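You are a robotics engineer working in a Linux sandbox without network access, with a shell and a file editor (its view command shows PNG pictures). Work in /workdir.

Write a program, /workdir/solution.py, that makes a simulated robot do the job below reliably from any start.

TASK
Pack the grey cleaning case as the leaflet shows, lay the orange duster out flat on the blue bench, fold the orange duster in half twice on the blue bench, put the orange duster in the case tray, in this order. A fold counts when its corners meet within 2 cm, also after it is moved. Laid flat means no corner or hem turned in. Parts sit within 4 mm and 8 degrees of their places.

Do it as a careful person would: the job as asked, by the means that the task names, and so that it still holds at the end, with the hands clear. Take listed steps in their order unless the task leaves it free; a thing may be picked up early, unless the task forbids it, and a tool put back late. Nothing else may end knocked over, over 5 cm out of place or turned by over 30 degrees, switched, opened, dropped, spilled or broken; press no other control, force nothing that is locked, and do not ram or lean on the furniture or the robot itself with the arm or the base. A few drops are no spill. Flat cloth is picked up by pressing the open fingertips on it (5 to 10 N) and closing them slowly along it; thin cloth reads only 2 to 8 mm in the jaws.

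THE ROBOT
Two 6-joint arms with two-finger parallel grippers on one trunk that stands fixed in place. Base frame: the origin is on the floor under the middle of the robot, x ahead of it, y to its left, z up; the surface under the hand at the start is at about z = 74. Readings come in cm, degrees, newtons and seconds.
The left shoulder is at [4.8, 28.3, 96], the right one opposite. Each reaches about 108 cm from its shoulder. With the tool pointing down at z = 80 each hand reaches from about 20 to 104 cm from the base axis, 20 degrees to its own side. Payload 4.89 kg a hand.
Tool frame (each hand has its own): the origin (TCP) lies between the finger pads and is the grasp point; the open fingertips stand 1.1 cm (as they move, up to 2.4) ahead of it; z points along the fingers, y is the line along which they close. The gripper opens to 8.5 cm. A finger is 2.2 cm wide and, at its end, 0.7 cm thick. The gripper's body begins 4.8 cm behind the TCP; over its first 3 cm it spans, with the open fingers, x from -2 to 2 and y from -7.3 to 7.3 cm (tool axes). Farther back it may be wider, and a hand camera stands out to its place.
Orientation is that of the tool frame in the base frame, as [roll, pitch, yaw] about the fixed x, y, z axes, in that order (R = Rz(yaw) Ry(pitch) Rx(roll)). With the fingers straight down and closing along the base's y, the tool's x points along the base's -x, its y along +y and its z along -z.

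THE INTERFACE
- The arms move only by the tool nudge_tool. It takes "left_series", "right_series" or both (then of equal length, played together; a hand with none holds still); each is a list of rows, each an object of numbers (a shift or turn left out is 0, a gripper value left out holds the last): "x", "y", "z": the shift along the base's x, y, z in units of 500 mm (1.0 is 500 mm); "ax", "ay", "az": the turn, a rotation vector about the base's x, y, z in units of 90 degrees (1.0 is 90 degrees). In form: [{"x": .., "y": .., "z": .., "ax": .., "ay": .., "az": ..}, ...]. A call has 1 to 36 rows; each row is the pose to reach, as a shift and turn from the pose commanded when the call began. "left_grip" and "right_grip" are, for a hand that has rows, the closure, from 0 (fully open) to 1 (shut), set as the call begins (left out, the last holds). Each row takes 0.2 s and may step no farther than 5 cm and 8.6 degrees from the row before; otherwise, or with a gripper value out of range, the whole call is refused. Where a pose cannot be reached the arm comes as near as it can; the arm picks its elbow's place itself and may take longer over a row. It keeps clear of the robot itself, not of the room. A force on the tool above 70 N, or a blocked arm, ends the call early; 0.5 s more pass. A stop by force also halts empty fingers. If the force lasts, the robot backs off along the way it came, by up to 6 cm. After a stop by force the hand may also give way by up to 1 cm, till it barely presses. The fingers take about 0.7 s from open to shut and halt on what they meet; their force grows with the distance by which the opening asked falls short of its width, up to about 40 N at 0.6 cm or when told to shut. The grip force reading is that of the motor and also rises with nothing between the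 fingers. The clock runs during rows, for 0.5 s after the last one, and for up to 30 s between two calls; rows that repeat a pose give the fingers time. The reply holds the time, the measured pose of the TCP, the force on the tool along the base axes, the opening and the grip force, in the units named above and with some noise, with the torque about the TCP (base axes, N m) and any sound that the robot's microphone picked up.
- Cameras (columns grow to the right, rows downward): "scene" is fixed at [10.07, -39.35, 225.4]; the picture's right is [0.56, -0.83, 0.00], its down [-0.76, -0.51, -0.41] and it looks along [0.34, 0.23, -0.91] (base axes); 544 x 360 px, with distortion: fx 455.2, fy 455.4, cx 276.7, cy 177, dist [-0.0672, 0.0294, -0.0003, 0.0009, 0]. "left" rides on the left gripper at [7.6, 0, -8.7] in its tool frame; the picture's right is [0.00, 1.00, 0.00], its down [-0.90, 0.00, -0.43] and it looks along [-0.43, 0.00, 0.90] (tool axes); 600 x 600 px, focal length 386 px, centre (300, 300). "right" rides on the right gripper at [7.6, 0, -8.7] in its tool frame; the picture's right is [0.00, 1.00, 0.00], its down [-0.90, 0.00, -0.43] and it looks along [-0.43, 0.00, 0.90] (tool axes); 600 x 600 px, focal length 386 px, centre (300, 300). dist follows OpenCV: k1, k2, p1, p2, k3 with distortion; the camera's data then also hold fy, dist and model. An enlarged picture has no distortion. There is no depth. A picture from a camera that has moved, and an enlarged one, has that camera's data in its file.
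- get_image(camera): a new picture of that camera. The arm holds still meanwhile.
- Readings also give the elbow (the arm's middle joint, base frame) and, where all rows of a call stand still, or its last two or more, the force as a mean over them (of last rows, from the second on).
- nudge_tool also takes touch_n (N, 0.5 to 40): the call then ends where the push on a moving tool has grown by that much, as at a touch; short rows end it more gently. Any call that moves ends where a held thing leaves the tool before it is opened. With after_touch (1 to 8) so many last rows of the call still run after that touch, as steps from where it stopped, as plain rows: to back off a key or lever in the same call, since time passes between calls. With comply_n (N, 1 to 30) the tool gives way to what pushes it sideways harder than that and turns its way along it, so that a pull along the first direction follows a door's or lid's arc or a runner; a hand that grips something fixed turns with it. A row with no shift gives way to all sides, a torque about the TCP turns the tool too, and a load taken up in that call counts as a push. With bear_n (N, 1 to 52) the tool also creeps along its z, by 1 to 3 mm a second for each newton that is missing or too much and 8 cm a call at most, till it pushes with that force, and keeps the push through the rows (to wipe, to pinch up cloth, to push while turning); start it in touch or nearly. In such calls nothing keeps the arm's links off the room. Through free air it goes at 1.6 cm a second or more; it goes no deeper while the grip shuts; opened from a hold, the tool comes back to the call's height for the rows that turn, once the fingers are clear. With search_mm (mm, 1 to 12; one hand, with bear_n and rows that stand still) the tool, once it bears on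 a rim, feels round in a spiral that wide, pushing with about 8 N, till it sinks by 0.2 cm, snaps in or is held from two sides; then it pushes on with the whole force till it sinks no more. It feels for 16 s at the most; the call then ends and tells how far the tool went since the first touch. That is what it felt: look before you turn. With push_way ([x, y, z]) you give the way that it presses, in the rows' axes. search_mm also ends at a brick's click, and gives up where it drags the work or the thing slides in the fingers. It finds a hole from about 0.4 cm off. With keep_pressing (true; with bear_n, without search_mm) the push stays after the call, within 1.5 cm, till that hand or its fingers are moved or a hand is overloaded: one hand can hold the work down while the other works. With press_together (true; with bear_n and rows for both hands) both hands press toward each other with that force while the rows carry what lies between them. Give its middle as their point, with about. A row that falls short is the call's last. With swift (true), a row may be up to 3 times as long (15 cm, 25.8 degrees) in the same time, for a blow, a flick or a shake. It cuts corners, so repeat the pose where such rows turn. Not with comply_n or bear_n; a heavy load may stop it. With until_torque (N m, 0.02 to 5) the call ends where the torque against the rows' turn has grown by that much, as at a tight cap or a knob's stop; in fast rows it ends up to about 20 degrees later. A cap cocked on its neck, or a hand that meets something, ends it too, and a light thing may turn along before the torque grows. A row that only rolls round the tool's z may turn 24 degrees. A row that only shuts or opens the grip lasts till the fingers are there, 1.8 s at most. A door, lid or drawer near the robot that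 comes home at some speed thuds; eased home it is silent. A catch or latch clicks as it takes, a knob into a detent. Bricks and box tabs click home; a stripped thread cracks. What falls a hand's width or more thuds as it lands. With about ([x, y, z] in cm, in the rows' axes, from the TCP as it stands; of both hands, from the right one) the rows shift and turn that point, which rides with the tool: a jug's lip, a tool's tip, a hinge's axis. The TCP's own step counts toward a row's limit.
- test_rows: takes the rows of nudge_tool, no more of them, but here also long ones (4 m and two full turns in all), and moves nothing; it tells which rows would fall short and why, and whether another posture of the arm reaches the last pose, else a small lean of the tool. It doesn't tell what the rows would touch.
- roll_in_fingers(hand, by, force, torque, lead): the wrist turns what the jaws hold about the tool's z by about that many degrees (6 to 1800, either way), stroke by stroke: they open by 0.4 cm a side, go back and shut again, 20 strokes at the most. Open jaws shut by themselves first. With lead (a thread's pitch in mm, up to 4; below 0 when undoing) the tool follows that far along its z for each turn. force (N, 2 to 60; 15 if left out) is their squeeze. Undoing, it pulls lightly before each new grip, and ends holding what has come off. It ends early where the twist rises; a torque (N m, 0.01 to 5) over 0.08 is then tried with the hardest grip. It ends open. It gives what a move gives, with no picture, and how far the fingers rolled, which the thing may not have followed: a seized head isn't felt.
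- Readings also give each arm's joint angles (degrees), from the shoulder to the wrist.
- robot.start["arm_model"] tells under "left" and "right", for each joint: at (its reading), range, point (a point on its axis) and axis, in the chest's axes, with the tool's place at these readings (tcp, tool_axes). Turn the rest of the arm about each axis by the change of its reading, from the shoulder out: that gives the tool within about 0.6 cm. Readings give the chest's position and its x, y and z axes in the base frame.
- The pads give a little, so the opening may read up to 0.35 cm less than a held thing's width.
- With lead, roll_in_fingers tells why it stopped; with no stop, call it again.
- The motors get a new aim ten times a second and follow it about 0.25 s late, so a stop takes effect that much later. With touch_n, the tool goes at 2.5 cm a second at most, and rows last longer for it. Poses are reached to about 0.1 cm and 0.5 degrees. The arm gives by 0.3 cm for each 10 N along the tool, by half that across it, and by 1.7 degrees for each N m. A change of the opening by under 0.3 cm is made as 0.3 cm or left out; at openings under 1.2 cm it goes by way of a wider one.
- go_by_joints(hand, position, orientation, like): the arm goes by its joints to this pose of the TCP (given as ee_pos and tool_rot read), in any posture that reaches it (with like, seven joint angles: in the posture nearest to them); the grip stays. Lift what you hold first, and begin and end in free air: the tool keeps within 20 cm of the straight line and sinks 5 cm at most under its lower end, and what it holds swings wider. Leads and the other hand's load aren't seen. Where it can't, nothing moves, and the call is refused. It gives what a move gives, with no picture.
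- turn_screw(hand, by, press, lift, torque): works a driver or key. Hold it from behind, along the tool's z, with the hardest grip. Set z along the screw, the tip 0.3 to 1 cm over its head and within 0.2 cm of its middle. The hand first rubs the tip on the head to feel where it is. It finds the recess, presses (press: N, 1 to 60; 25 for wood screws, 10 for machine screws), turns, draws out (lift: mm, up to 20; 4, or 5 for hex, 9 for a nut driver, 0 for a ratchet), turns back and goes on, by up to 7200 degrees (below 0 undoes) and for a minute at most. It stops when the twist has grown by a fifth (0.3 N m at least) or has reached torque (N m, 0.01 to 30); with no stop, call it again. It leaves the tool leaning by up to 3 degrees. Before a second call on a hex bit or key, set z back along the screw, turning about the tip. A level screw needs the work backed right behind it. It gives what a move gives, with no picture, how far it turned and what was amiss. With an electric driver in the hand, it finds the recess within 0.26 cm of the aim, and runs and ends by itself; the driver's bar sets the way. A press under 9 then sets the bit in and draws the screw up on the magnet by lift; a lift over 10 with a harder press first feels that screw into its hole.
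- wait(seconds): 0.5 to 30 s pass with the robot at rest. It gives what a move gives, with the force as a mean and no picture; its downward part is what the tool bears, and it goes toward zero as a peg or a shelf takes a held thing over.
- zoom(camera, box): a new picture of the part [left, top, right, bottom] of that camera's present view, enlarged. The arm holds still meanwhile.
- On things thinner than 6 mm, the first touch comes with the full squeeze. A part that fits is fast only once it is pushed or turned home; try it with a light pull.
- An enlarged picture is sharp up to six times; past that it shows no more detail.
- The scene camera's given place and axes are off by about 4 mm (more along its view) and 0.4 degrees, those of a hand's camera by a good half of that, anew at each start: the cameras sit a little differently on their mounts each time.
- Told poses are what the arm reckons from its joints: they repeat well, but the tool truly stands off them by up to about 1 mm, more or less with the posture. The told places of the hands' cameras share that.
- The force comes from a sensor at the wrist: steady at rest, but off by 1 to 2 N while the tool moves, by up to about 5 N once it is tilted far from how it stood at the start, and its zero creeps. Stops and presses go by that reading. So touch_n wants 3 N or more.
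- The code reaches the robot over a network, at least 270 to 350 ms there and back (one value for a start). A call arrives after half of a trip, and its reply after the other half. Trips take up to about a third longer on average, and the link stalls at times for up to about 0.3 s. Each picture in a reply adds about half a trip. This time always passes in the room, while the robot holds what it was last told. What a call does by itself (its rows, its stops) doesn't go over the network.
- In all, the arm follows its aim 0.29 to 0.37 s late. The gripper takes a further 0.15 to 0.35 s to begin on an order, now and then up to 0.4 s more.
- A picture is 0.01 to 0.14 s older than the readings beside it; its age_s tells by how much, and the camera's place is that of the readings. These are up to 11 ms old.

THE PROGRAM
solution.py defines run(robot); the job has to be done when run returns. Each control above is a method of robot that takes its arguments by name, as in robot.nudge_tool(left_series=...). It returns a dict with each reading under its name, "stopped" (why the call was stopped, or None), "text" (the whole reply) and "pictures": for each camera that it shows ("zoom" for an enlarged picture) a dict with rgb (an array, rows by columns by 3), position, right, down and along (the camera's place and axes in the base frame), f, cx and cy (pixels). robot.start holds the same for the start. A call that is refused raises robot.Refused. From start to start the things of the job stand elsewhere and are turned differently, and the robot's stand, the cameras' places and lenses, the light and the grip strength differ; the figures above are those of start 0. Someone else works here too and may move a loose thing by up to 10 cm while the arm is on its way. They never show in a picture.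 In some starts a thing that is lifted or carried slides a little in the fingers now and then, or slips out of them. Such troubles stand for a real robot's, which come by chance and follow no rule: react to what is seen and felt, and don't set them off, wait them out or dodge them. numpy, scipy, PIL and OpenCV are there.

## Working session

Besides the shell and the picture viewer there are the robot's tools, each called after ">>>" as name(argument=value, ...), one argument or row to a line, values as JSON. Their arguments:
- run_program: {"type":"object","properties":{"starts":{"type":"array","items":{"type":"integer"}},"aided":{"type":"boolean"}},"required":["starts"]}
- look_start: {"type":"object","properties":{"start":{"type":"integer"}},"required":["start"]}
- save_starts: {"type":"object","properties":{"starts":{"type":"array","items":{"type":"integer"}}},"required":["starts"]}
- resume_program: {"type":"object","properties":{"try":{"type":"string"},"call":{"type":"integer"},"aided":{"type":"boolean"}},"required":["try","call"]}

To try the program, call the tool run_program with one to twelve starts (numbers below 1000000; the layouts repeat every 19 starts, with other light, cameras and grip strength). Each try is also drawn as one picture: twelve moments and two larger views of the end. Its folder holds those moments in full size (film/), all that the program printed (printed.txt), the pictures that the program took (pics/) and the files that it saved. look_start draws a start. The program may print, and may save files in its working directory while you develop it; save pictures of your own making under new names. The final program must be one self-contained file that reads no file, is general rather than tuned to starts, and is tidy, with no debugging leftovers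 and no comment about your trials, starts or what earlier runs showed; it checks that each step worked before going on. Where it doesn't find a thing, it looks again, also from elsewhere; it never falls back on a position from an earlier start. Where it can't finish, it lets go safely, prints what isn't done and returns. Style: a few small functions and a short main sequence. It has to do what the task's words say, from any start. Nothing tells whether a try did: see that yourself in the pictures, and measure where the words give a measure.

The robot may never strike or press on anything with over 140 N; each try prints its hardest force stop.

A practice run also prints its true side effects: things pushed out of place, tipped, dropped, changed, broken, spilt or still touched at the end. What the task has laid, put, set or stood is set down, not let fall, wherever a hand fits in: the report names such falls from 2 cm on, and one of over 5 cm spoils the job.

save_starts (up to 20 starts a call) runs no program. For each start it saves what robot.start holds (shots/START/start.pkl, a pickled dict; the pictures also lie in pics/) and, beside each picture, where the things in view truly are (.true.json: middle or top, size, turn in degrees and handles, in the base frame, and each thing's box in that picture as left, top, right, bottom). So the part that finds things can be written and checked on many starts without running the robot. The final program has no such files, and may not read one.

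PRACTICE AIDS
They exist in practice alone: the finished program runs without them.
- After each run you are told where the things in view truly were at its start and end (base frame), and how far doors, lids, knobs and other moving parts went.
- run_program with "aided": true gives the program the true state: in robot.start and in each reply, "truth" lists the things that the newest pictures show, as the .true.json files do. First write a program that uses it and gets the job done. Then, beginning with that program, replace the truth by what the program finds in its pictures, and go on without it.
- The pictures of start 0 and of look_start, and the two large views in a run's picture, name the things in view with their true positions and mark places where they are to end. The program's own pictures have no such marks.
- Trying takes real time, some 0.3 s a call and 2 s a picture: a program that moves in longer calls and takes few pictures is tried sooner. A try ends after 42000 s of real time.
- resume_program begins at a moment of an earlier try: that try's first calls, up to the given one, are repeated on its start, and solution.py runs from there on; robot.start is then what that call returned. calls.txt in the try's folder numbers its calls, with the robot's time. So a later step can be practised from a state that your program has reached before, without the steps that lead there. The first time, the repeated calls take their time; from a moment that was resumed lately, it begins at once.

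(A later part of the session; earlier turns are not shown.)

>>> resume_program(
  try="008_start3",
  call=266,
  aided=true,
)

```text
start 3: the program ran to its end; ended at 727 s after 22 calls; force stops 0; side effects: none; picture: runs/011_start3/film.png
truly, at the start (base frame, cm): contact cleaner can middle [49.1, 33.6, 80.2], turned -89.0 degrees; swab tube middle [44.9, 0.9, 78.4], turned 133.0 degrees; polish jar middle [57.0, 7.4, 76.7], turned 74.0 degrees; dusting brush middle [56.8, 24.8, 74.8], turned -117.0 degrees; spirit bottle middle [50.3, 40.6, 78.1], turned 8.0 degrees; dial oil vial middle [51.6, 16.1, 77.9], turned -91.0 degrees; orange duster middle [69.6, 23.5, 76.1], its own corners [[65.3, 21.3, 74.1], [71.4, 15.5, 74.1], [63.8, 23.5, 74.7], [72.0, 34.8, 74.1]], 23% lying open; blue bench top [74.8, -3.5, 74.0], turned -90.0 degrees; case tray top [54.7, -34.0, 74.4], turned -90.0 degrees; grey cleaning case middle [58.3, -34.0, 75.8], turned -90.0 degrees; leaflet middle [87.1, -39.0, 87.3], turned -87.0 degrees
truly, at the end (base frame, cm): contact cleaner can middle [68.6, -24.0, 80.8], turned 57.0 degrees; swab tube middle [68.5, -28.4, 79.0], turned 123.0 degrees; polish jar middle [68.6, -32.8, 77.4], turned 76.0 degrees; dusting brush middle [68.6, -36.9, 80.7], turned -90.0 degrees; spirit bottle middle [68.6, -40.4, 78.7], turned 8.0 degrees; dial oil vial middle [68.6, -44.1, 78.5], turned 79.0 degrees; orange duster middle [49.3, 12.3, 74.4], its own corners [[44.6, -2.8, 74.1], [45.7, -0.4, 75.3], [46.2, 26.5, 75.2], [42.7, 26.5, 74.1]], 45% lying open; blue bench top [74.8, -3.5, 74.0], turned -90.0 degrees; case tray top [54.7, -33.6, 74.4], turned -90.0 degrees
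```

```bash
cd /workdir; ls; ls runs; wc -l dev/*.py; cat dev/p3_cloth.py
```

```text
__pycache__
dev
pics
runs
shots
solution.py
start0
view
002_start7
003_start3
004_start11
004_start3
005_start0
005_start1
005_start10
005_start11
005_start2
005_start3
005_start4
005_start5
005_start6
005_start7
005_start8
005_start9
006_start0
006_start1
006_start11
006_start3
006_start4
006_start6
006_start8
006_start9
007_start0
007_start1
007_start10
007_start11
007_start13
007_start15
007_start3
007_start4
007_start5
007_start6
007_start8
007_start9
008_start3
009_start3
010_start3
011_start3
   58 dev/base.py
   29 dev/cm.py
   18 dev/data.py
   43 dev/devlog.py
   21 dev/exp1.py
   31 dev/exp2.py
   15 dev/geo.py
    9 dev/main_pack.py
   12 dev/mont.py
   20 dev/offline.py
  287 dev/p0_core.py
  364 dev/p1_see.py
  360 dev/p2_pack.py
  241 dev/p3_cloth.py
   50 dev/p4_fold.py
   89 dev/x1.py
   10 dev/x2.py
   34 dev/x3.py
 1691 total

# ---------------------------------------------------------------- seeing the duster

DUSTER_SIDE = 29.1
# outline: points 0.25 cm apart, anticlockwise; corners: those of its four-sided hull, anticlockwise.
Duster = namedtuple("Duster", "outline centre area corners")
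# A corner of the outline, the direction into the cloth from it, and its angle.
Tip = namedtuple("Tip", "point inward angle index")


def work_spot(case):
    """The middle of the clear part of the bench that both hands reach."""
    return at(case[:2] + [1.5, 47], BENCH_Z)


def trace(view, z):
    """The duster as it shows on the level z, and whether all of it is in view; None if it does not show."""
    mask = largest(cv2.morphologyEx((view.colours == ORANGE).astype(np.uint8), cv2.MORPH_OPEN, np.ones((3, 3))))
    if mask.sum() < 1500:
        return None, False
    contour = max(cv2.findContours(mask.astype(np.uint8), cv2.RETR_EXTERNAL, cv2.CHAIN_APPROX_NONE)[0], key=len)
    points = gaussian_filter1d(view.on_level(contour[:, 0], z), 1.0, axis=0, mode="wrap")
    area = cv2.contourArea(points[:, :2].astype(np.float32), oriented=True)
    points = points[::int(np.sign(area))]
    along = np.cumsum(norm(points - np.roll(points, 1, axis=0)))
    outline = np.stack([np.interp(np.arange(0, along[-1], 0.25), along, column) for column in points.T], axis=1)
    middle_xy, _, yaw = cv2.minAreaRect(outline[:, :2].astype(np.float32))
    corners = np.array([outline[np.argmax(outline @ heading(yaw + 45 + 90 * k))] for k in range(4)])
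    hidden = np.pad(view.colours == UNSEEN, 1, constant_values=True).astype(np.uint8)
    whole = not (cv2.dilate(hidden, np.ones((7, 7)))[1:-1, 1:-1] & mask).any()
    return Duster(outline, at(middle_xy, z), abs(area), corners), whole


def look_down(rig, case, spot, height):
    """A picture of the bench around the spot, taken by the right hand if it reaches."""
    poses = {hand: (at(spot + [-0.11 * height, 0.1 * height * SIDE[hand], 0], BENCH_Z + height), tool()) for hand in HANDS}
    hand = "right" if reaches("right", *poses["right"]) else "left"
    rig.move({hand: [poses[hand]], OTHER[hand]: [parked(OTHER[hand], case)]}, gaps=dict.fromkeys(HANDS, OPEN), settle=1)
    return rig.look(hand)


def see_duster(rig, case, spot, height=47):
    """Look for the duster at the spot, then all over the bench."""
    withdraw(rig)
    for spot in [spot] + [at(case[:2] + offset, BENCH_Z) for offset in ((0, 45), (10, 70), (-3, 5), (20, 40))]:
        for _ in range(3):
            duster, whole = trace(look_down(rig, case, spot, height), BENCH_Z + 0.2)
            if duster is None or whole:
                break
            spot, height = duster.centre, 47
        if duster:
            log("duster", round(duster.area), "sides", np.round(sides(duster), 1), "corners", np.round(duster.corners[:, :2], 1).tolist())
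            cloth_truth()
            return duster
    raise Failed("the duster is not in sight")


def sides(duster):
    return norm(np.roll(duster.corners, -1, axis=0) - duster.corners)


def tips(duster):
    """The outline's corners."""
    ahead, behind = (np.roll(duster.outline, shift, axis=0) - duster.outline for shift in (-14, 14))
    angles = np.degrees(np.arctan2(np.cross(ahead, behind)[:, 2], np.sum(ahead * behind, axis=1))) % 360
    sharpest = (angles == -maximum_filter(-angles, 21, mode="wrap")) & (angles < 140)
    return [Tip(duster.outline[i], unit(ahead[i] + behind[i]), angles[i], i) for i in np.flatnonzero(sharpest)]


def lies_flat(duster):
    """Whether the outline is the whole square."""
    diagonals = norm(duster.corners[:2] - duster.corners[2:])
    return (sides(duster).min() > DUSTER_SIDE - 1.3 and diagonals.min() > DUSTER_SIDE * 2 ** 0.5 - 2.0
            and duster.area > 0.93 * DUSTER_SIDE ** 2)


# ---------------------------------------------------------------- handling the duster

PINCH_GAP = 4.0
OPT = dict(inset=4.0, release=0, wider=0.5, drag=8, speed=14, open=2.5, gap1=5, gap2=6, toward=1.0)


def tips_at(hand, point, rotation, gap=0.0):
    """The tool pose that has the fingertips at the point, leaning outward if that is needed to reach it."""
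    axis = unit(np.cross(point - [6, 42 * SIDE[hand], 0], UP))
    for lean in range(0, 41, 5):
        leaning = Rotation.from_rotvec(lean * axis, degrees=True) * rotation
        position = point - leaning.apply([0, 0, tip_length(gap)])
        if reaches(hand, position, leaning):
            return position, leaning
    return point - rotation.apply([0, 0, tip_length(gap)]), rotation


def closing_along(direction, prefer):
    """The yaw, nearest the preferred one, at which the fingers close along this direction."""
    return prefer + wrap(bearing(direction) - 90 - prefer, 180)


def holds_cloth(rig, hand):
    return 0.04 < rig.gap(hand) < 3


def press(rig, hands, force):
    """Bear down with the fingertips until each hand feels about this force."""
    for _ in range(4):
        rig.play({hand: [rig.pose(hand)] * 4 for hand in hands}, bear_n=force)
        if all(rig.state[f"{hand}_force"][2] > force - 2.5 for hand in hands):
            return


def pinch(rig, case, grips, gap=PINCH_GAP):
    """Press each hand's open fingertips on the cloth at its (spot, yaw) and close them."""
    levels = (BENCH_Z + 22, BENCH_Z + 9, BENCH_Z + 1.0)
    routes = {hand: [(at(spot, z + tip_length(gap)), tool(yaw)) for z in levels] for hand, (spot, yaw) in grips.items()}
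    rig.move({hand: routes.get(hand, [parked(hand, case)] * 3) for hand in HANDS}, gaps=dict.fromkeys(grips, gap), settle=1)
    if any(norm(rig.position(hand) - routes[hand][-1][0]) > 1.5 for hand in grips):
        raise Failed("the hands do not get to the duster")
    press(rig, grips, 8)
    pressed = [(round(rig.position(h)[2] - tip_length(gap), 2), rig.state[h + "_force"][2]) for h in grips]
    rig.grip(dict.fromkeys(grips, 0), rows=3, bear_n=8)
    log("pinched", {h: (np.round(s[:2], 1).tolist(), round(y), rig.gap(h)) for h, (s, y) in grips.items()}, np.array(pressed).tolist())
    if not all(holds_cloth(rig, hand) for hand in grips):
        raise Failed("the fingers did not pick up the duster")


def carry_cloth(rig, routes, **options):
    """Take the fingertips through these (point, yaw), and check that they still hold the cloth."""
    stopped = rig.move({hand: [tips_at(hand, point, tool(yaw)) for point, yaw in route]
                        for hand, route in routes.items()}, **options)
    if not all(holds_cloth(rig, hand) for hand in routes) or stopped and "touch_n" not in options:
        raise Failed("the duster slipped out of the fingers")


def let_go(rig, hands, gap=PINCH_GAP):
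    if OPT["release"]:
        press(rig, hands, 5)
        rig.grip(dict.fromkeys(hands, gap + OPT["wider"]), rows=3, bear_n=5)
    else:
        rig.grip(dict.fromkeys(hands, gap), rows=2)
    rig.move({hand: [(rig.position(hand) + 10 * UP, rig.rotation(hand))] for hand in hands})


def put_cloth_down(rig, case):
    """After a failed step: lower what a hand still holds onto the bench, and let go."""
    for hand in HANDS:
        if holds_cloth(rig, hand) and rig.position(hand)[2] > BENCH_Z + 7:
            spot = work_spot(case) + [0, 13 * SIDE[hand], 0]
            rig.go(hand, (at(spot, rig.position(hand)[2]), rig.rotation(hand)), (at(spot, BENCH_Z + 5), rig.rotation(hand)))
    rig.grip(dict.fromkeys(HANDS, PINCH_GAP), rows=2)
    withdraw(rig)


def lay_route(end, way, hang, drag):
    """Fingertip points that sweep a cloth hanging this far onto the bench and draw it along the way to the end."""
    steps = ((hang + drag + 3, hang + 2), (hang + drag - 2, hang - 3), (0, 2.8), (0, 0.7))
    return [end - way * back + UP * height for back, height in steps]


def draw_out(rig, case, duster):
    """Hang the duster from one of its tips and lay it out along the bench."""
    for tip in sorted(tips(duster), key=lambda tip: 0.08 * max(tip.angle, 90) - norm(tip.point - duster.centre)):
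        way = heading(-90 * np.sign(tip.inward[1]))
        change, spot = wrap(bearing(way) - bearing(-tip.inward)), tip.point + OPT['inset'] * tip.inward
        hand = next((hand for hand in (nearer_hand(spot - [0, 3, 0]), "left", "right")
                     if reaches(hand, spot + 3 * UP, tool())), None)
        if hand:
            break
    else:
        raise Failed("the duster is out of reach")
    yaw = closing_along(tip.inward, -change / 2)
    pinch(rig, case, {hand: (spot, yaw)})
    route = lay_route(work_spot(case) + 15 * way, way, 36, 10)
    route = [((spot + duster.centre) / 2 + 22 * UP, yaw)] + [(point, yaw + change) for point in route]
    carry_cloth(rig, {hand: route})
    let_go(rig, [hand])


def edge_merit(duster, first, second):
    """How much the outline from one tip on to another looks like a whole hem of the duster."""
    between = np.roll(duster.outline, -first.index, axis=0)[:(second.index - first.index) % len(duster.outline)]
    chord = second.point - first.point
    bulge = abs(np.cross(unit(chord), between - first.point)[:, 2]).mean()
    span = norm(chord) - DUSTER_SIDE
    return -max(-0.5 * span, 3 * (span - 0.8)) - bulge - 0.08 * (abs(first.angle - 90) + abs(second.angle - 90))


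def choose_hem(duster, held):
    """The two tips, left one first, that most look like the ends of a hem; or None. The hem last `held` counts less."""
    options = []
    for first, second in permutations(tips(duster), 2):
        pair = sorted((first, second), key=lambda tip: -tip.point[1])
        outward = unit(np.cross(second.point - first.point, UP))
        if norm(first.point - second.point) > 19 and all(reaches(hand, tip.point + 2 * UP, tool()) for hand, tip in zip(HANDS, pair)):
            options.append((edge_merit(duster, first, second) - 1.5 * outward @ held, pair, outward))
    merit, pair, outward = max(options, key=lambda option: option[0], default=(-99, None, None))
    log("hem", round(merit, 1), pair and [(np.round(t.point[:2], 1).tolist(), round(t.angle)) for t in pair])
    return (pair, outward) if merit > -9 else None


def spread(rig, case, pair, outward):
    """Hang the duster from two tips, draw it taut and lay it out; returns the way it was laid."""
    way = heading(0 if outward[0] > 0 else 180)
    change = wrap(bearing(way) - bearing(outward))
    grips = {hand: (tip.point + OPT['inset'] * tip.inward, closing_along(tip.inward, -30 * SIDE[hand] - change / 2))
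             for hand, tip in zip(HANDS, pair)}
    pinch(rig, case, grips)
    route = lay_route(work_spot(case) + 12.5 * way, way, 25.5, 7)

    def held_at(points, width):
        return {hand: [(point + [0, SIDE[hand] * width / 2, 0], yaw + change) for point in points]
                for hand, (_, yaw) in grips.items()}

    width = min(norm(grips["left"][0] - grips["right"][0]), DUSTER_SIDE - 5) - 3
    carry_cloth(rig, {hand: [(spot + 10 * UP, yaw)] + held_at(route[:1], width)[hand] for hand, (spot, yaw) in grips.items()})
    carry_cloth(rig, held_at(route[:1], DUSTER_SIDE - 3), touch_n=3)
    fingertips = [rig.position(hand) + rig.rotation(hand).apply([0, 0, tip_length(0)]) for hand in HANDS]
    log("taut", round(width, 1), round(norm(fingertips[0] - fingertips[1]), 1), [(rig.gap(h), rig.state[h + "_force"][1]) for h in HANDS])
    carry_cloth(rig, held_at(route[1:], norm(fingertips[0] - fingertips[1]) - 0.3), speed=18)
    let_go(rig, HANDS)
    return way


def lay_flat(rig, case, spot):
    """Spread the duster until it lies flat; returns it."""
    held, spreads = np.zeros(3), 0
    for _ in range(8):
        duster = see_duster(rig, case, spot)
        if lies_flat(duster):
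            return duster
        hem = choose_hem(duster, held) if duster.area > 0.36 * DUSTER_SIDE ** 2 and spreads < 4 else None
        try:
            if hem:
                held, spreads = spread(rig, case, *hem), spreads + 1
            else:
                held, spreads = np.zeros(3), 0
                draw_out(rig, case, duster)
        except Failed as failure:
            log("FAILED:", failure)
            put_cloth_down(rig, case)
        spot = work_spot(case)
    raise Failed("the duster does not lie flat")
```

```bash
cd /workdir; cat dev/p0_core.py; cat dev/x3.py; cat dev/devlog.py; cat /tmp/cl.sh; cat dev/mk.sh
```

```text
"""Pack the cleaning case, lay the duster flat, fold it twice and put it in the case's tray.

Lengths are in cm and angles in degrees, in the robot's base frame. A tool pose is a pair
(position, Rotation).
"""
from collections import namedtuple
from copy import deepcopy
from itertools import permutations, product

import cv2
import numpy as np
from scipy.ndimage import distance_transform_edt, gaussian_filter1d, map_coordinates, maximum_filter
from scipy.optimize import least_squares
from scipy.spatial.transform import Rotation

BENCH_Z = 74.0
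UP = np.array([0.0, 0.0, 1.0])
HANDS = ("left", "right")
SIDE = {"left": 1, "right": -1}
OTHER = {"left": "right", "right": "left"}
OPEN = 8.5
ROW_TIME = 0.2


class Failed(Exception):
    """A step did not work and cannot be put right."""


# ---------------------------------------------------------------- geometry

def turn(axis, degrees):
    return Rotation.from_euler(axis, degrees, degrees=True)


DOWN = turn("y", 180)


def tool(yaw=0.0, tilt=0.0, roll=0.0):
    """Fingers down, closing across `yaw`; `tilt` points them along yaw, `roll` to its left."""
    return turn("z", yaw) * turn("y", -tilt) * turn("x", roll) * DOWN


def at(point, z):
    return np.array([point[0], point[1], z], float)


def heading(degrees):
    return np.array([np.cos(np.radians(degrees)), np.sin(np.radians(degrees)), 0.0])


def bearing(vector):
    return float(np.degrees(np.arctan2(vector[1], vector[0])))


def wrap(degrees, period=360):
    return (degrees + period / 2) % period - period / 2


def norm(vectors):
    return np.linalg.norm(vectors, axis=-1)


def unit(vector):
    return vector / max(norm(vector), 1e-9)


def swing(start, end):
    """The shortest rotation that takes one direction to another."""
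    return Rotation.align_vectors([end], [start])[0]


def ring(count):
    angles = np.arange(count) * 2 * np.pi / count
    return np.stack([np.cos(angles), np.sin(angles), 0 * angles], axis=1)


def tip_length(gap):
    """How far the fingertips stand ahead of the TCP at this opening."""
    return float(np.interp(gap, [0, 2, 4, 6, OPEN], [2.4, 2.4, 2.25, 1.9, 1.1]))


def climb(score, start, steps, halvings):
    """Pattern search for the maximum of `score`; returns the value and the place."""
    place, steps = np.array(start, float), np.array(steps, float)
    best = score(place)
    for _ in range(halvings):
        for _ in range(12):
            trials = [place + sign * move for move in np.diag(steps) if move.any() for sign in (1, -1)]
            values = [score(trial) for trial in trials]
            if max(values) <= best:
                break
            best, place = max(values), trials[int(np.argmax(values))]
        steps /= 2
    return best, place


def reaches(hand, position, rotation):
    """Whether the pose lies well inside the arm's reach and its wrist's range."""
    finger, side = rotation.apply(UP), SIDE[hand]
    wrist = position - 24.2 * finger - [6.0, 42.0 * side, 96.0]
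    distance = norm(wrist[:2])
    if distance < 24:
        return False
    shoulder = bearing(wrist) + side * np.degrees(np.arcsin(12.7 / distance))
    across = heading(shoulder + 90)
    forearm_end = wrist - 10 * unit(np.cross(finger, across))
    stretch = np.hypot(forearm_end @ heading(shoulder), forearm_end[2])
    twist = bearing(rotation.apply([0, 1, 0])) - 90
    return 16 < stretch < 79.5 and abs(wrap(twist) - shoulder) < 165 and abs(finger @ across) < 0.94


# ---------------------------------------------------------------- pictures

UNSEEN, BENCH, RED, GREEN, YELLOW, WHITE, BLUE, DARK, BROWN, ORANGE, GREY = range(11)


def log_colours(rgb):
    """Warmth (red over blue), greenness and lightness of each pixel, as logarithms."""
    red, green, blue = np.log(cv2.GaussianBlur(rgb.astype(np.float32), (0, 0), 0.9) + 4).transpose(2, 0, 1)
    return red - blue, green - (red + blue) / 2, (red + green + blue) / 3


def bench_tint(rgb):
    """Warmth and greenness of the blue bench as this camera shows it."""
    warm, green, light = log_colours(rgb)
    blue = (warm < -0.15) & (abs(green) < 0.1) & (light > np.median(light))
    return np.median(warm[blue]), np.median(green[blue])


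class View:
    """A hand camera's picture, placed in the base frame and sorted into colours."""

    def __init__(self, picture, tint, mount, hand_hulls):
        self.picture = picture
        self.focal, self.centre = picture["f"], np.array([picture["cx"], picture["cy"]]) - 0.5
        self.grey = cv2.GaussianBlur(picture["rgb"].astype(np.float32).mean(axis=2), (0, 0), 0.8)
        self.remount(mount)
        self.colours = self.sort_colours(tint)
        for hull in hand_hulls:
            self.fill(self.colours, hull, UNSEEN)

    def remount(self, mount):
        """Correct the told camera by a shift and a turn in its own axes."""
        told = np.array([self.picture[name] for name in ("right", "down", "along")])
        self.position = self.picture["position"] + mount[:3] @ told
        self.axes = Rotation.from_rotvec(mount[3:], degrees=True).as_matrix() @ told

    def sort_colours(self, tint):
        warm, green, light = log_colours(self.picture["rgb"])
        warm, green = warm - tint[0], green - tint[1]
        like_bench = (abs(warm) < 0.16) & (abs(green) < 0.06)
        lit = like_bench & (light > 4.2)
        light -= np.median(light[lit]) if lit.mean() > 0.02 else 5.0
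        rules = [
            (like_bench & (light > -0.85), BENCH),
            ((green > 0.09) & (warm < 0.35), GREEN),
            ((green < -0.09) & (warm < 0.05) & (light > -1.2), BLUE),
            ((green < -0.22) & (warm > 0.25), RED),
            ((warm > 0.85) & (green > -0.11) & (warm / 2 - green > 0.48), ORANGE),
            ((warm > 0.55) & (green > 0.0), YELLOW),
            ((warm > 0.5) & (green < -0.07) & (light < -0.3), BROWN),
            (light > -0.25, WHITE),
        ]
        return np.select(*zip(*rules), DARK).astype(np.uint8)

    def pixels(self, points):
        local = (np.asarray(points, float) - self.position) @ self.axes.T
        return self.centre + self.focal * local[..., :2] / np.maximum(local[..., 2:], 0.5)

    def rays(self, pixels):
        flat = (np.asarray(pixels, float) - self.centre) / self.focal
        return np.concatenate([flat, np.ones_like(flat[..., :1])], axis=-1) @ self.axes

    def on_level(self, pixels, z):
        """Where the pixels' rays meet the level plane at height z."""
        rays = self.rays(pixels)
        return self.position + rays * (z - self.position[2]) / np.minimum(rays[..., 2:], -1e-3)

    def ground(self, z):
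        """Where each pixel's ray meets the level plane at height z."""
        return self.on_level(np.moveaxis(np.indices(self.colours.shape)[::-1], 0, -1), z)

    def sample(self, image, points, order=0):
        """The image's values at these points of the room; 0 outside the picture."""
        pixels = self.pixels(points)
        return map_coordinates(image, [pixels[..., 1], pixels[..., 0]], order=order)

    def fill(self, image, points, value, origin=(0, 0)):
        """Paint the outline of a convex body into an image."""
        corners = np.clip((self.pixels(points) - origin) * 16, -1e5, 1e5)
        cv2.fillConvexPoly(image, cv2.convexHull(np.round(corners).astype(np.int32)), int(value), shift=4)


# ---------------------------------------------------------------- arms

class Rig:
    """Both arms and their cameras."""

    def __init__(self, robot):
        self.robot, self.state = robot, robot.start
        self.tint = {hand: bench_tint(robot.start["pictures"][hand]["rgb"]) for hand in HANDS}
        self.mount = {hand: np.zeros(6) for hand in HANDS}
        self.held = {}

    def position(self, hand):
        return np.array(self.state[f"{hand}_ee_pos"])

    def rotation(self, hand):
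        return Rotation.from_euler("xyz", self.state[f"{hand}_tool_rot"], degrees=True)

    def pose(self, hand):
        return self.position(hand), self.rotation(hand)

    def gap(self, hand):
        return self.state[f"{hand}_finger_gap"]

    def play(self, paths, gaps=None, **options):
        """Run through one pose a row for each hand; returns why it was stopped, if it was."""
        options.update({f"{hand}_grip": float(np.clip(1 - gap / OPEN, 0, 1)) for hand, gap in (gaps or {}).items()})
        for first in range(0, max(map(len, paths.values())), 36):
            for hand, path in paths.items():
                position, rotation = self.pose(hand)
                rows = [[*(p - position) / 50, *(r * rotation.inv()).as_rotvec(degrees=True) / 90]
                        for p, r in path[first:first + 36]]
                options[f"{hand}_series"] = [dict(zip(("x", "y", "z", "ax", "ay", "az"), map(float, row)))
                                             for row in rows]
            self.state = self.robot.nudge_tool(**options)
            if self.state["stopped"]:
                break
        return self.state["stopped"]

    def move(self, routes, speed=22.0, settle=0, **options):
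        """Take each hand through its list of poses, in step, starting and ending gently."""
        keys = {hand: np.array([[*p, *(r * DOWN.inv()).as_rotvec(degrees=True)] for p, r in [self.pose(hand), *route]])
                for hand, route in routes.items()}
        legs = np.diff(list(keys.values()), axis=1)
        rows = np.maximum(norm(legs[..., :3]) / speed, norm(legs[..., 3:]) / 39).max(axis=0) / ROW_TIME
        times = []
        for leg, count in enumerate(rows):
            ease_in = [0.4] if leg == 0 and count > 1 else []
            ease_out = [0.6, 0.25] if leg == len(rows) - 1 and count > 1 else []
            steps = np.array(ease_in + [1.0] * max(int(np.ceil(count - sum(ease_in + ease_out))), 1) + ease_out)
            times += list(leg + np.cumsum(steps) / steps.sum())
        times += [len(rows)] * settle
        paths = {}
        for hand, key in keys.items():
            values = np.stack([np.interp(times, range(len(key)), column) for column in key.T], axis=1)
            paths[hand] = [(value[:3], Rotation.from_rotvec(value[3:], degrees=True) * DOWN) for value in values]
        return self.play(paths, **options)

    def go(self, hand, *poses, gap=None, **options):
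        return self.move({hand: poses}, gaps=None if gap is None else {hand: gap}, **options)

    def shift(self, hand, offset, **options):
        return self.go(hand, (self.position(hand) + offset, self.rotation(hand)), **options)

    def grip(self, gaps, rows=1, **options):
        return self.play({hand: [self.pose(hand)] * rows for hand in gaps}, gaps, **options)

    def hulls(self, hand):
        """Convex bodies that cover the gripper, to mask it in pictures."""
        position, rotation = self.pose(hand)
        half, tip = self.gap(hand) / 2, tip_length(self.gap(hand))
        bodies = [product((-2.5, 2.5), (-4.2, 4.2), (-7.8, -4.6))]
        for side in (1, -1):
            bodies.append(product((-1.3, 1.3), (side * (half - 0.2), side * (half + 1.1)), (tip + 0.2, tip - 4)))
            bodies.append([*product((-2.1, 2.1), (side * (half - 0.2), side * (half + 3.2)), (tip - 3.7,)),
                           *product((-2.1, 2.1), (side * 0.5, side * 7.5), (-6.5,))])
        return [position + rotation.apply(list(body)) for body in bodies]

    def look(self, hand, box=None):
        if box is None:
            picture = self.robot.get_image(camera=hand)["pictures"][hand]
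        else:
            picture = self.robot.zoom(camera=hand, box=box)["pictures"]["zoom"]
        return View(picture, self.tint[hand], self.mount[hand], self.hulls(hand))

    def look_at(self, hand, points, margin=25):
        """An enlarged picture that holds these points."""
        position, rotation = self.pose(hand)
        local = rotation.inv().apply(np.reshape(points, (-1, 3)) - position) - [7.6, 0, -8.7]
        local = local @ np.array([[0, 1, 0], [-0.902, 0, -0.431], [-0.431, 0, 0.902]]).T
        pixels = 300 + self.robot.start["pictures"][hand]["f"] * local[:, :2] / local[:, 2:]
        half = float(np.clip(np.ptp(pixels, axis=0).max() / 2 + margin, 60, 300))
        middle = np.clip((pixels.min(axis=0) + pixels.max(axis=0)) / 2, half, 600 - half)
        return self.look(hand, [int(value) for value in (*(middle - half), *(middle + half))])


def variant(kind, hand, n, e):
    """(offset from corner, yaw, gap, end yaw change, end lean); n: outward of held hem, e: outward along hem"""
    b = unit(n + e)
    if kind == "A": return -1.3 * n - 2.9 * e, closing_along(e, 0), 0, 0
    if kind == "B": return -3.5 * b, closing_along(np.cross(b, UP), -45 * SIDE[hand] * np.sign(n[0])), wrap(bearing(e - n) - bearing(b)), 0
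    if kind == "C": return -2.3 * n - 1.4 * e, closing_along(n, -90 * SIDE[hand]), 0, 0
    if kind == "D": return -1.3 * n - 2.9 * e, closing_along(e, 180 if False else 0), 0, 40


def run(robot):
    kinds = ("A", "B") if "right" in robot.start.get("pictures", {}) else ("D", "C")
    rig = resumed(robot, [0.08, -0.011, -0.168, 0.229, 0.14, 0.066]); case = np.array([58.33, -33.54, 0])
    duster = see_duster(rig, case, work_spot(case))
    pick = lambda d: duster.corners[np.argmax(duster.corners @ d)]
    grips, routes = {}, {}
    for hand, kind in zip(HANDS, kinds):
        start, end = pick([1, SIDE[hand], 0]), pick([-1, SIDE[hand], 0])
        n = unit(start - end); e = SIDE[hand] * np.cross(UP, n)
        off, yaw, change, lean = variant(kind, hand, n, e)
        if kind == "B": yaw = closing_along(np.cross(unit(n + e), UP), -change / 2)
        grips[hand] = start + off, yaw
        goal = end + off - 2 * (off @ n) * n
        log(kind, np.round(goal, 1), yaw, change)
        routes[hand] = [tips_at(hand, at((start + off) * (1 - s) + goal * s - e * inw, BENCH_Z + z), turn("y", -lean * r) * tool(yaw + change * r))
                        for s, z, r, inw in ((0.08, 4, 0.1, 1), (0.3, 8.5, 0.3, 1), (0.55, 9, 0.6, 1), (0.85, 5, 1, 0.7), (1, 2.5, 1, 0), (1, 1.0 + lean / 60, 1, 0))]
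    pinch(rig, case, grips)
    rig.move({h: r[:4] for h, r in routes.items()}, speed=14)
    rig.look("left"); rig.look("right"); cloth_truth()
    rig.move({h: r[4:] for h, r in routes.items()}, speed=14)
    rig.look("left"); rig.look("right"); cloth_truth()
    let_go(rig, HANDS, 3)
    rig.look("left"); rig.look("right")
    duster = see_duster(rig, case, work_spot(case))

# ---- development only
import time as _time, json as _json
np.set_printoptions(suppress=True, linewidth=200)
_LOG = {"robot": None, "clock": 0, "truth": {}, "t0": _time.time(), "n": 0, "file": None}
def log(*a):
    if _LOG["file"] is None: _LOG["file"] = open("log.txt", "w")
    print(f"[{_LOG['clock']:.0f}s #{_LOG['n']} r{_time.time()-_LOG['t0']:.0f}]", *a, file=_LOG["file"], flush=True)
def truth(name): return _LOG["truth"].get(name)
class Spy:
    def __init__(s, robot):
        s._r = robot; s.start = robot.start; s.Refused = robot.Refused; s._note(robot.start)
    def _note(s, r):
        _LOG["clock"] = r.get("clock", _LOG["clock"])
        for t in r.get("truth", []): _LOG["truth"][t["name"]] = t
        if r.get("truth"):
            with open("truth.jsonl", "a") as f: f.write(_json.dumps([_LOG["n"], r["truth"]]) + "\n")
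        if r.get("stopped") and "as much as was asked" not in r["stopped"]: log("STOP", r["stopped"].split(";")[0][:200])
        if "text" in r and _LOG["n"]:
            with open("texts.txt", "a") as f: f.write(f"#{_LOG['n']} " + r["text"] + "\n")
        return r
    def __getattr__(s, name):
        f = getattr(s._r, name)
        def call(**kw):
            _LOG["n"] += 1
            return s._note(f(**kw))
        return call

def cloth_truth():
    t = truth("orange duster")
    if t:
        c = np.array(t["own_corners"])
        log("  true", c.tolist(), "open", t["lies_open"], "top", t["top_z"], "sides", np.round(norm(c - np.roll(c, 1, 0)), 1), np.round(norm(c[:2] - c[2:]), 1))
        return c

def resumed(robot, mount=None):
    spy = Spy(robot)
    start = dict(robot.start)
    start["pictures"] = {h: spy.get_image(camera=h)["pictures"][h] for h in HANDS}
    spy.start = start
    rig = Rig(spy)
    if mount is not None: rig.mount["right"] = np.array(mount)
    return rig
#!/bin/bash
# cloth log of a try, short
sed -n '/\] duster /,$p' /workdir/runs/$1/log.txt | sed -E 's/ r[0-9]+\]/]/; s/np.float64\(([^)]*)\)/\1/g; s/^\[[0-9]+s (#[0-9]+)\]/\1/; s/ corners \[\[.*//; s/true \[\[.*\]\] open/open/; s/pinched \{(.*)\} \[\[.*/pinched \1/; s/\(\[[^]]*\], /(/g' | tr -d "'" | awk '/ duster /{printf "\n"} {sub(/^#[0-9]+ +(hem|pinched|taut|open)/,substr($2,1,4)); printf "%s | ", $0}' | cut -c1-300; echo
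#!/bin/bash
cd /workdir/dev; cat p0_core.py p1_see.py p2_pack.py p3_cloth.py p4_fold.py devlog.py "$@" > ../solution.py; python3 -m py_compile ../solution.py && wc -l ../solution.py
```

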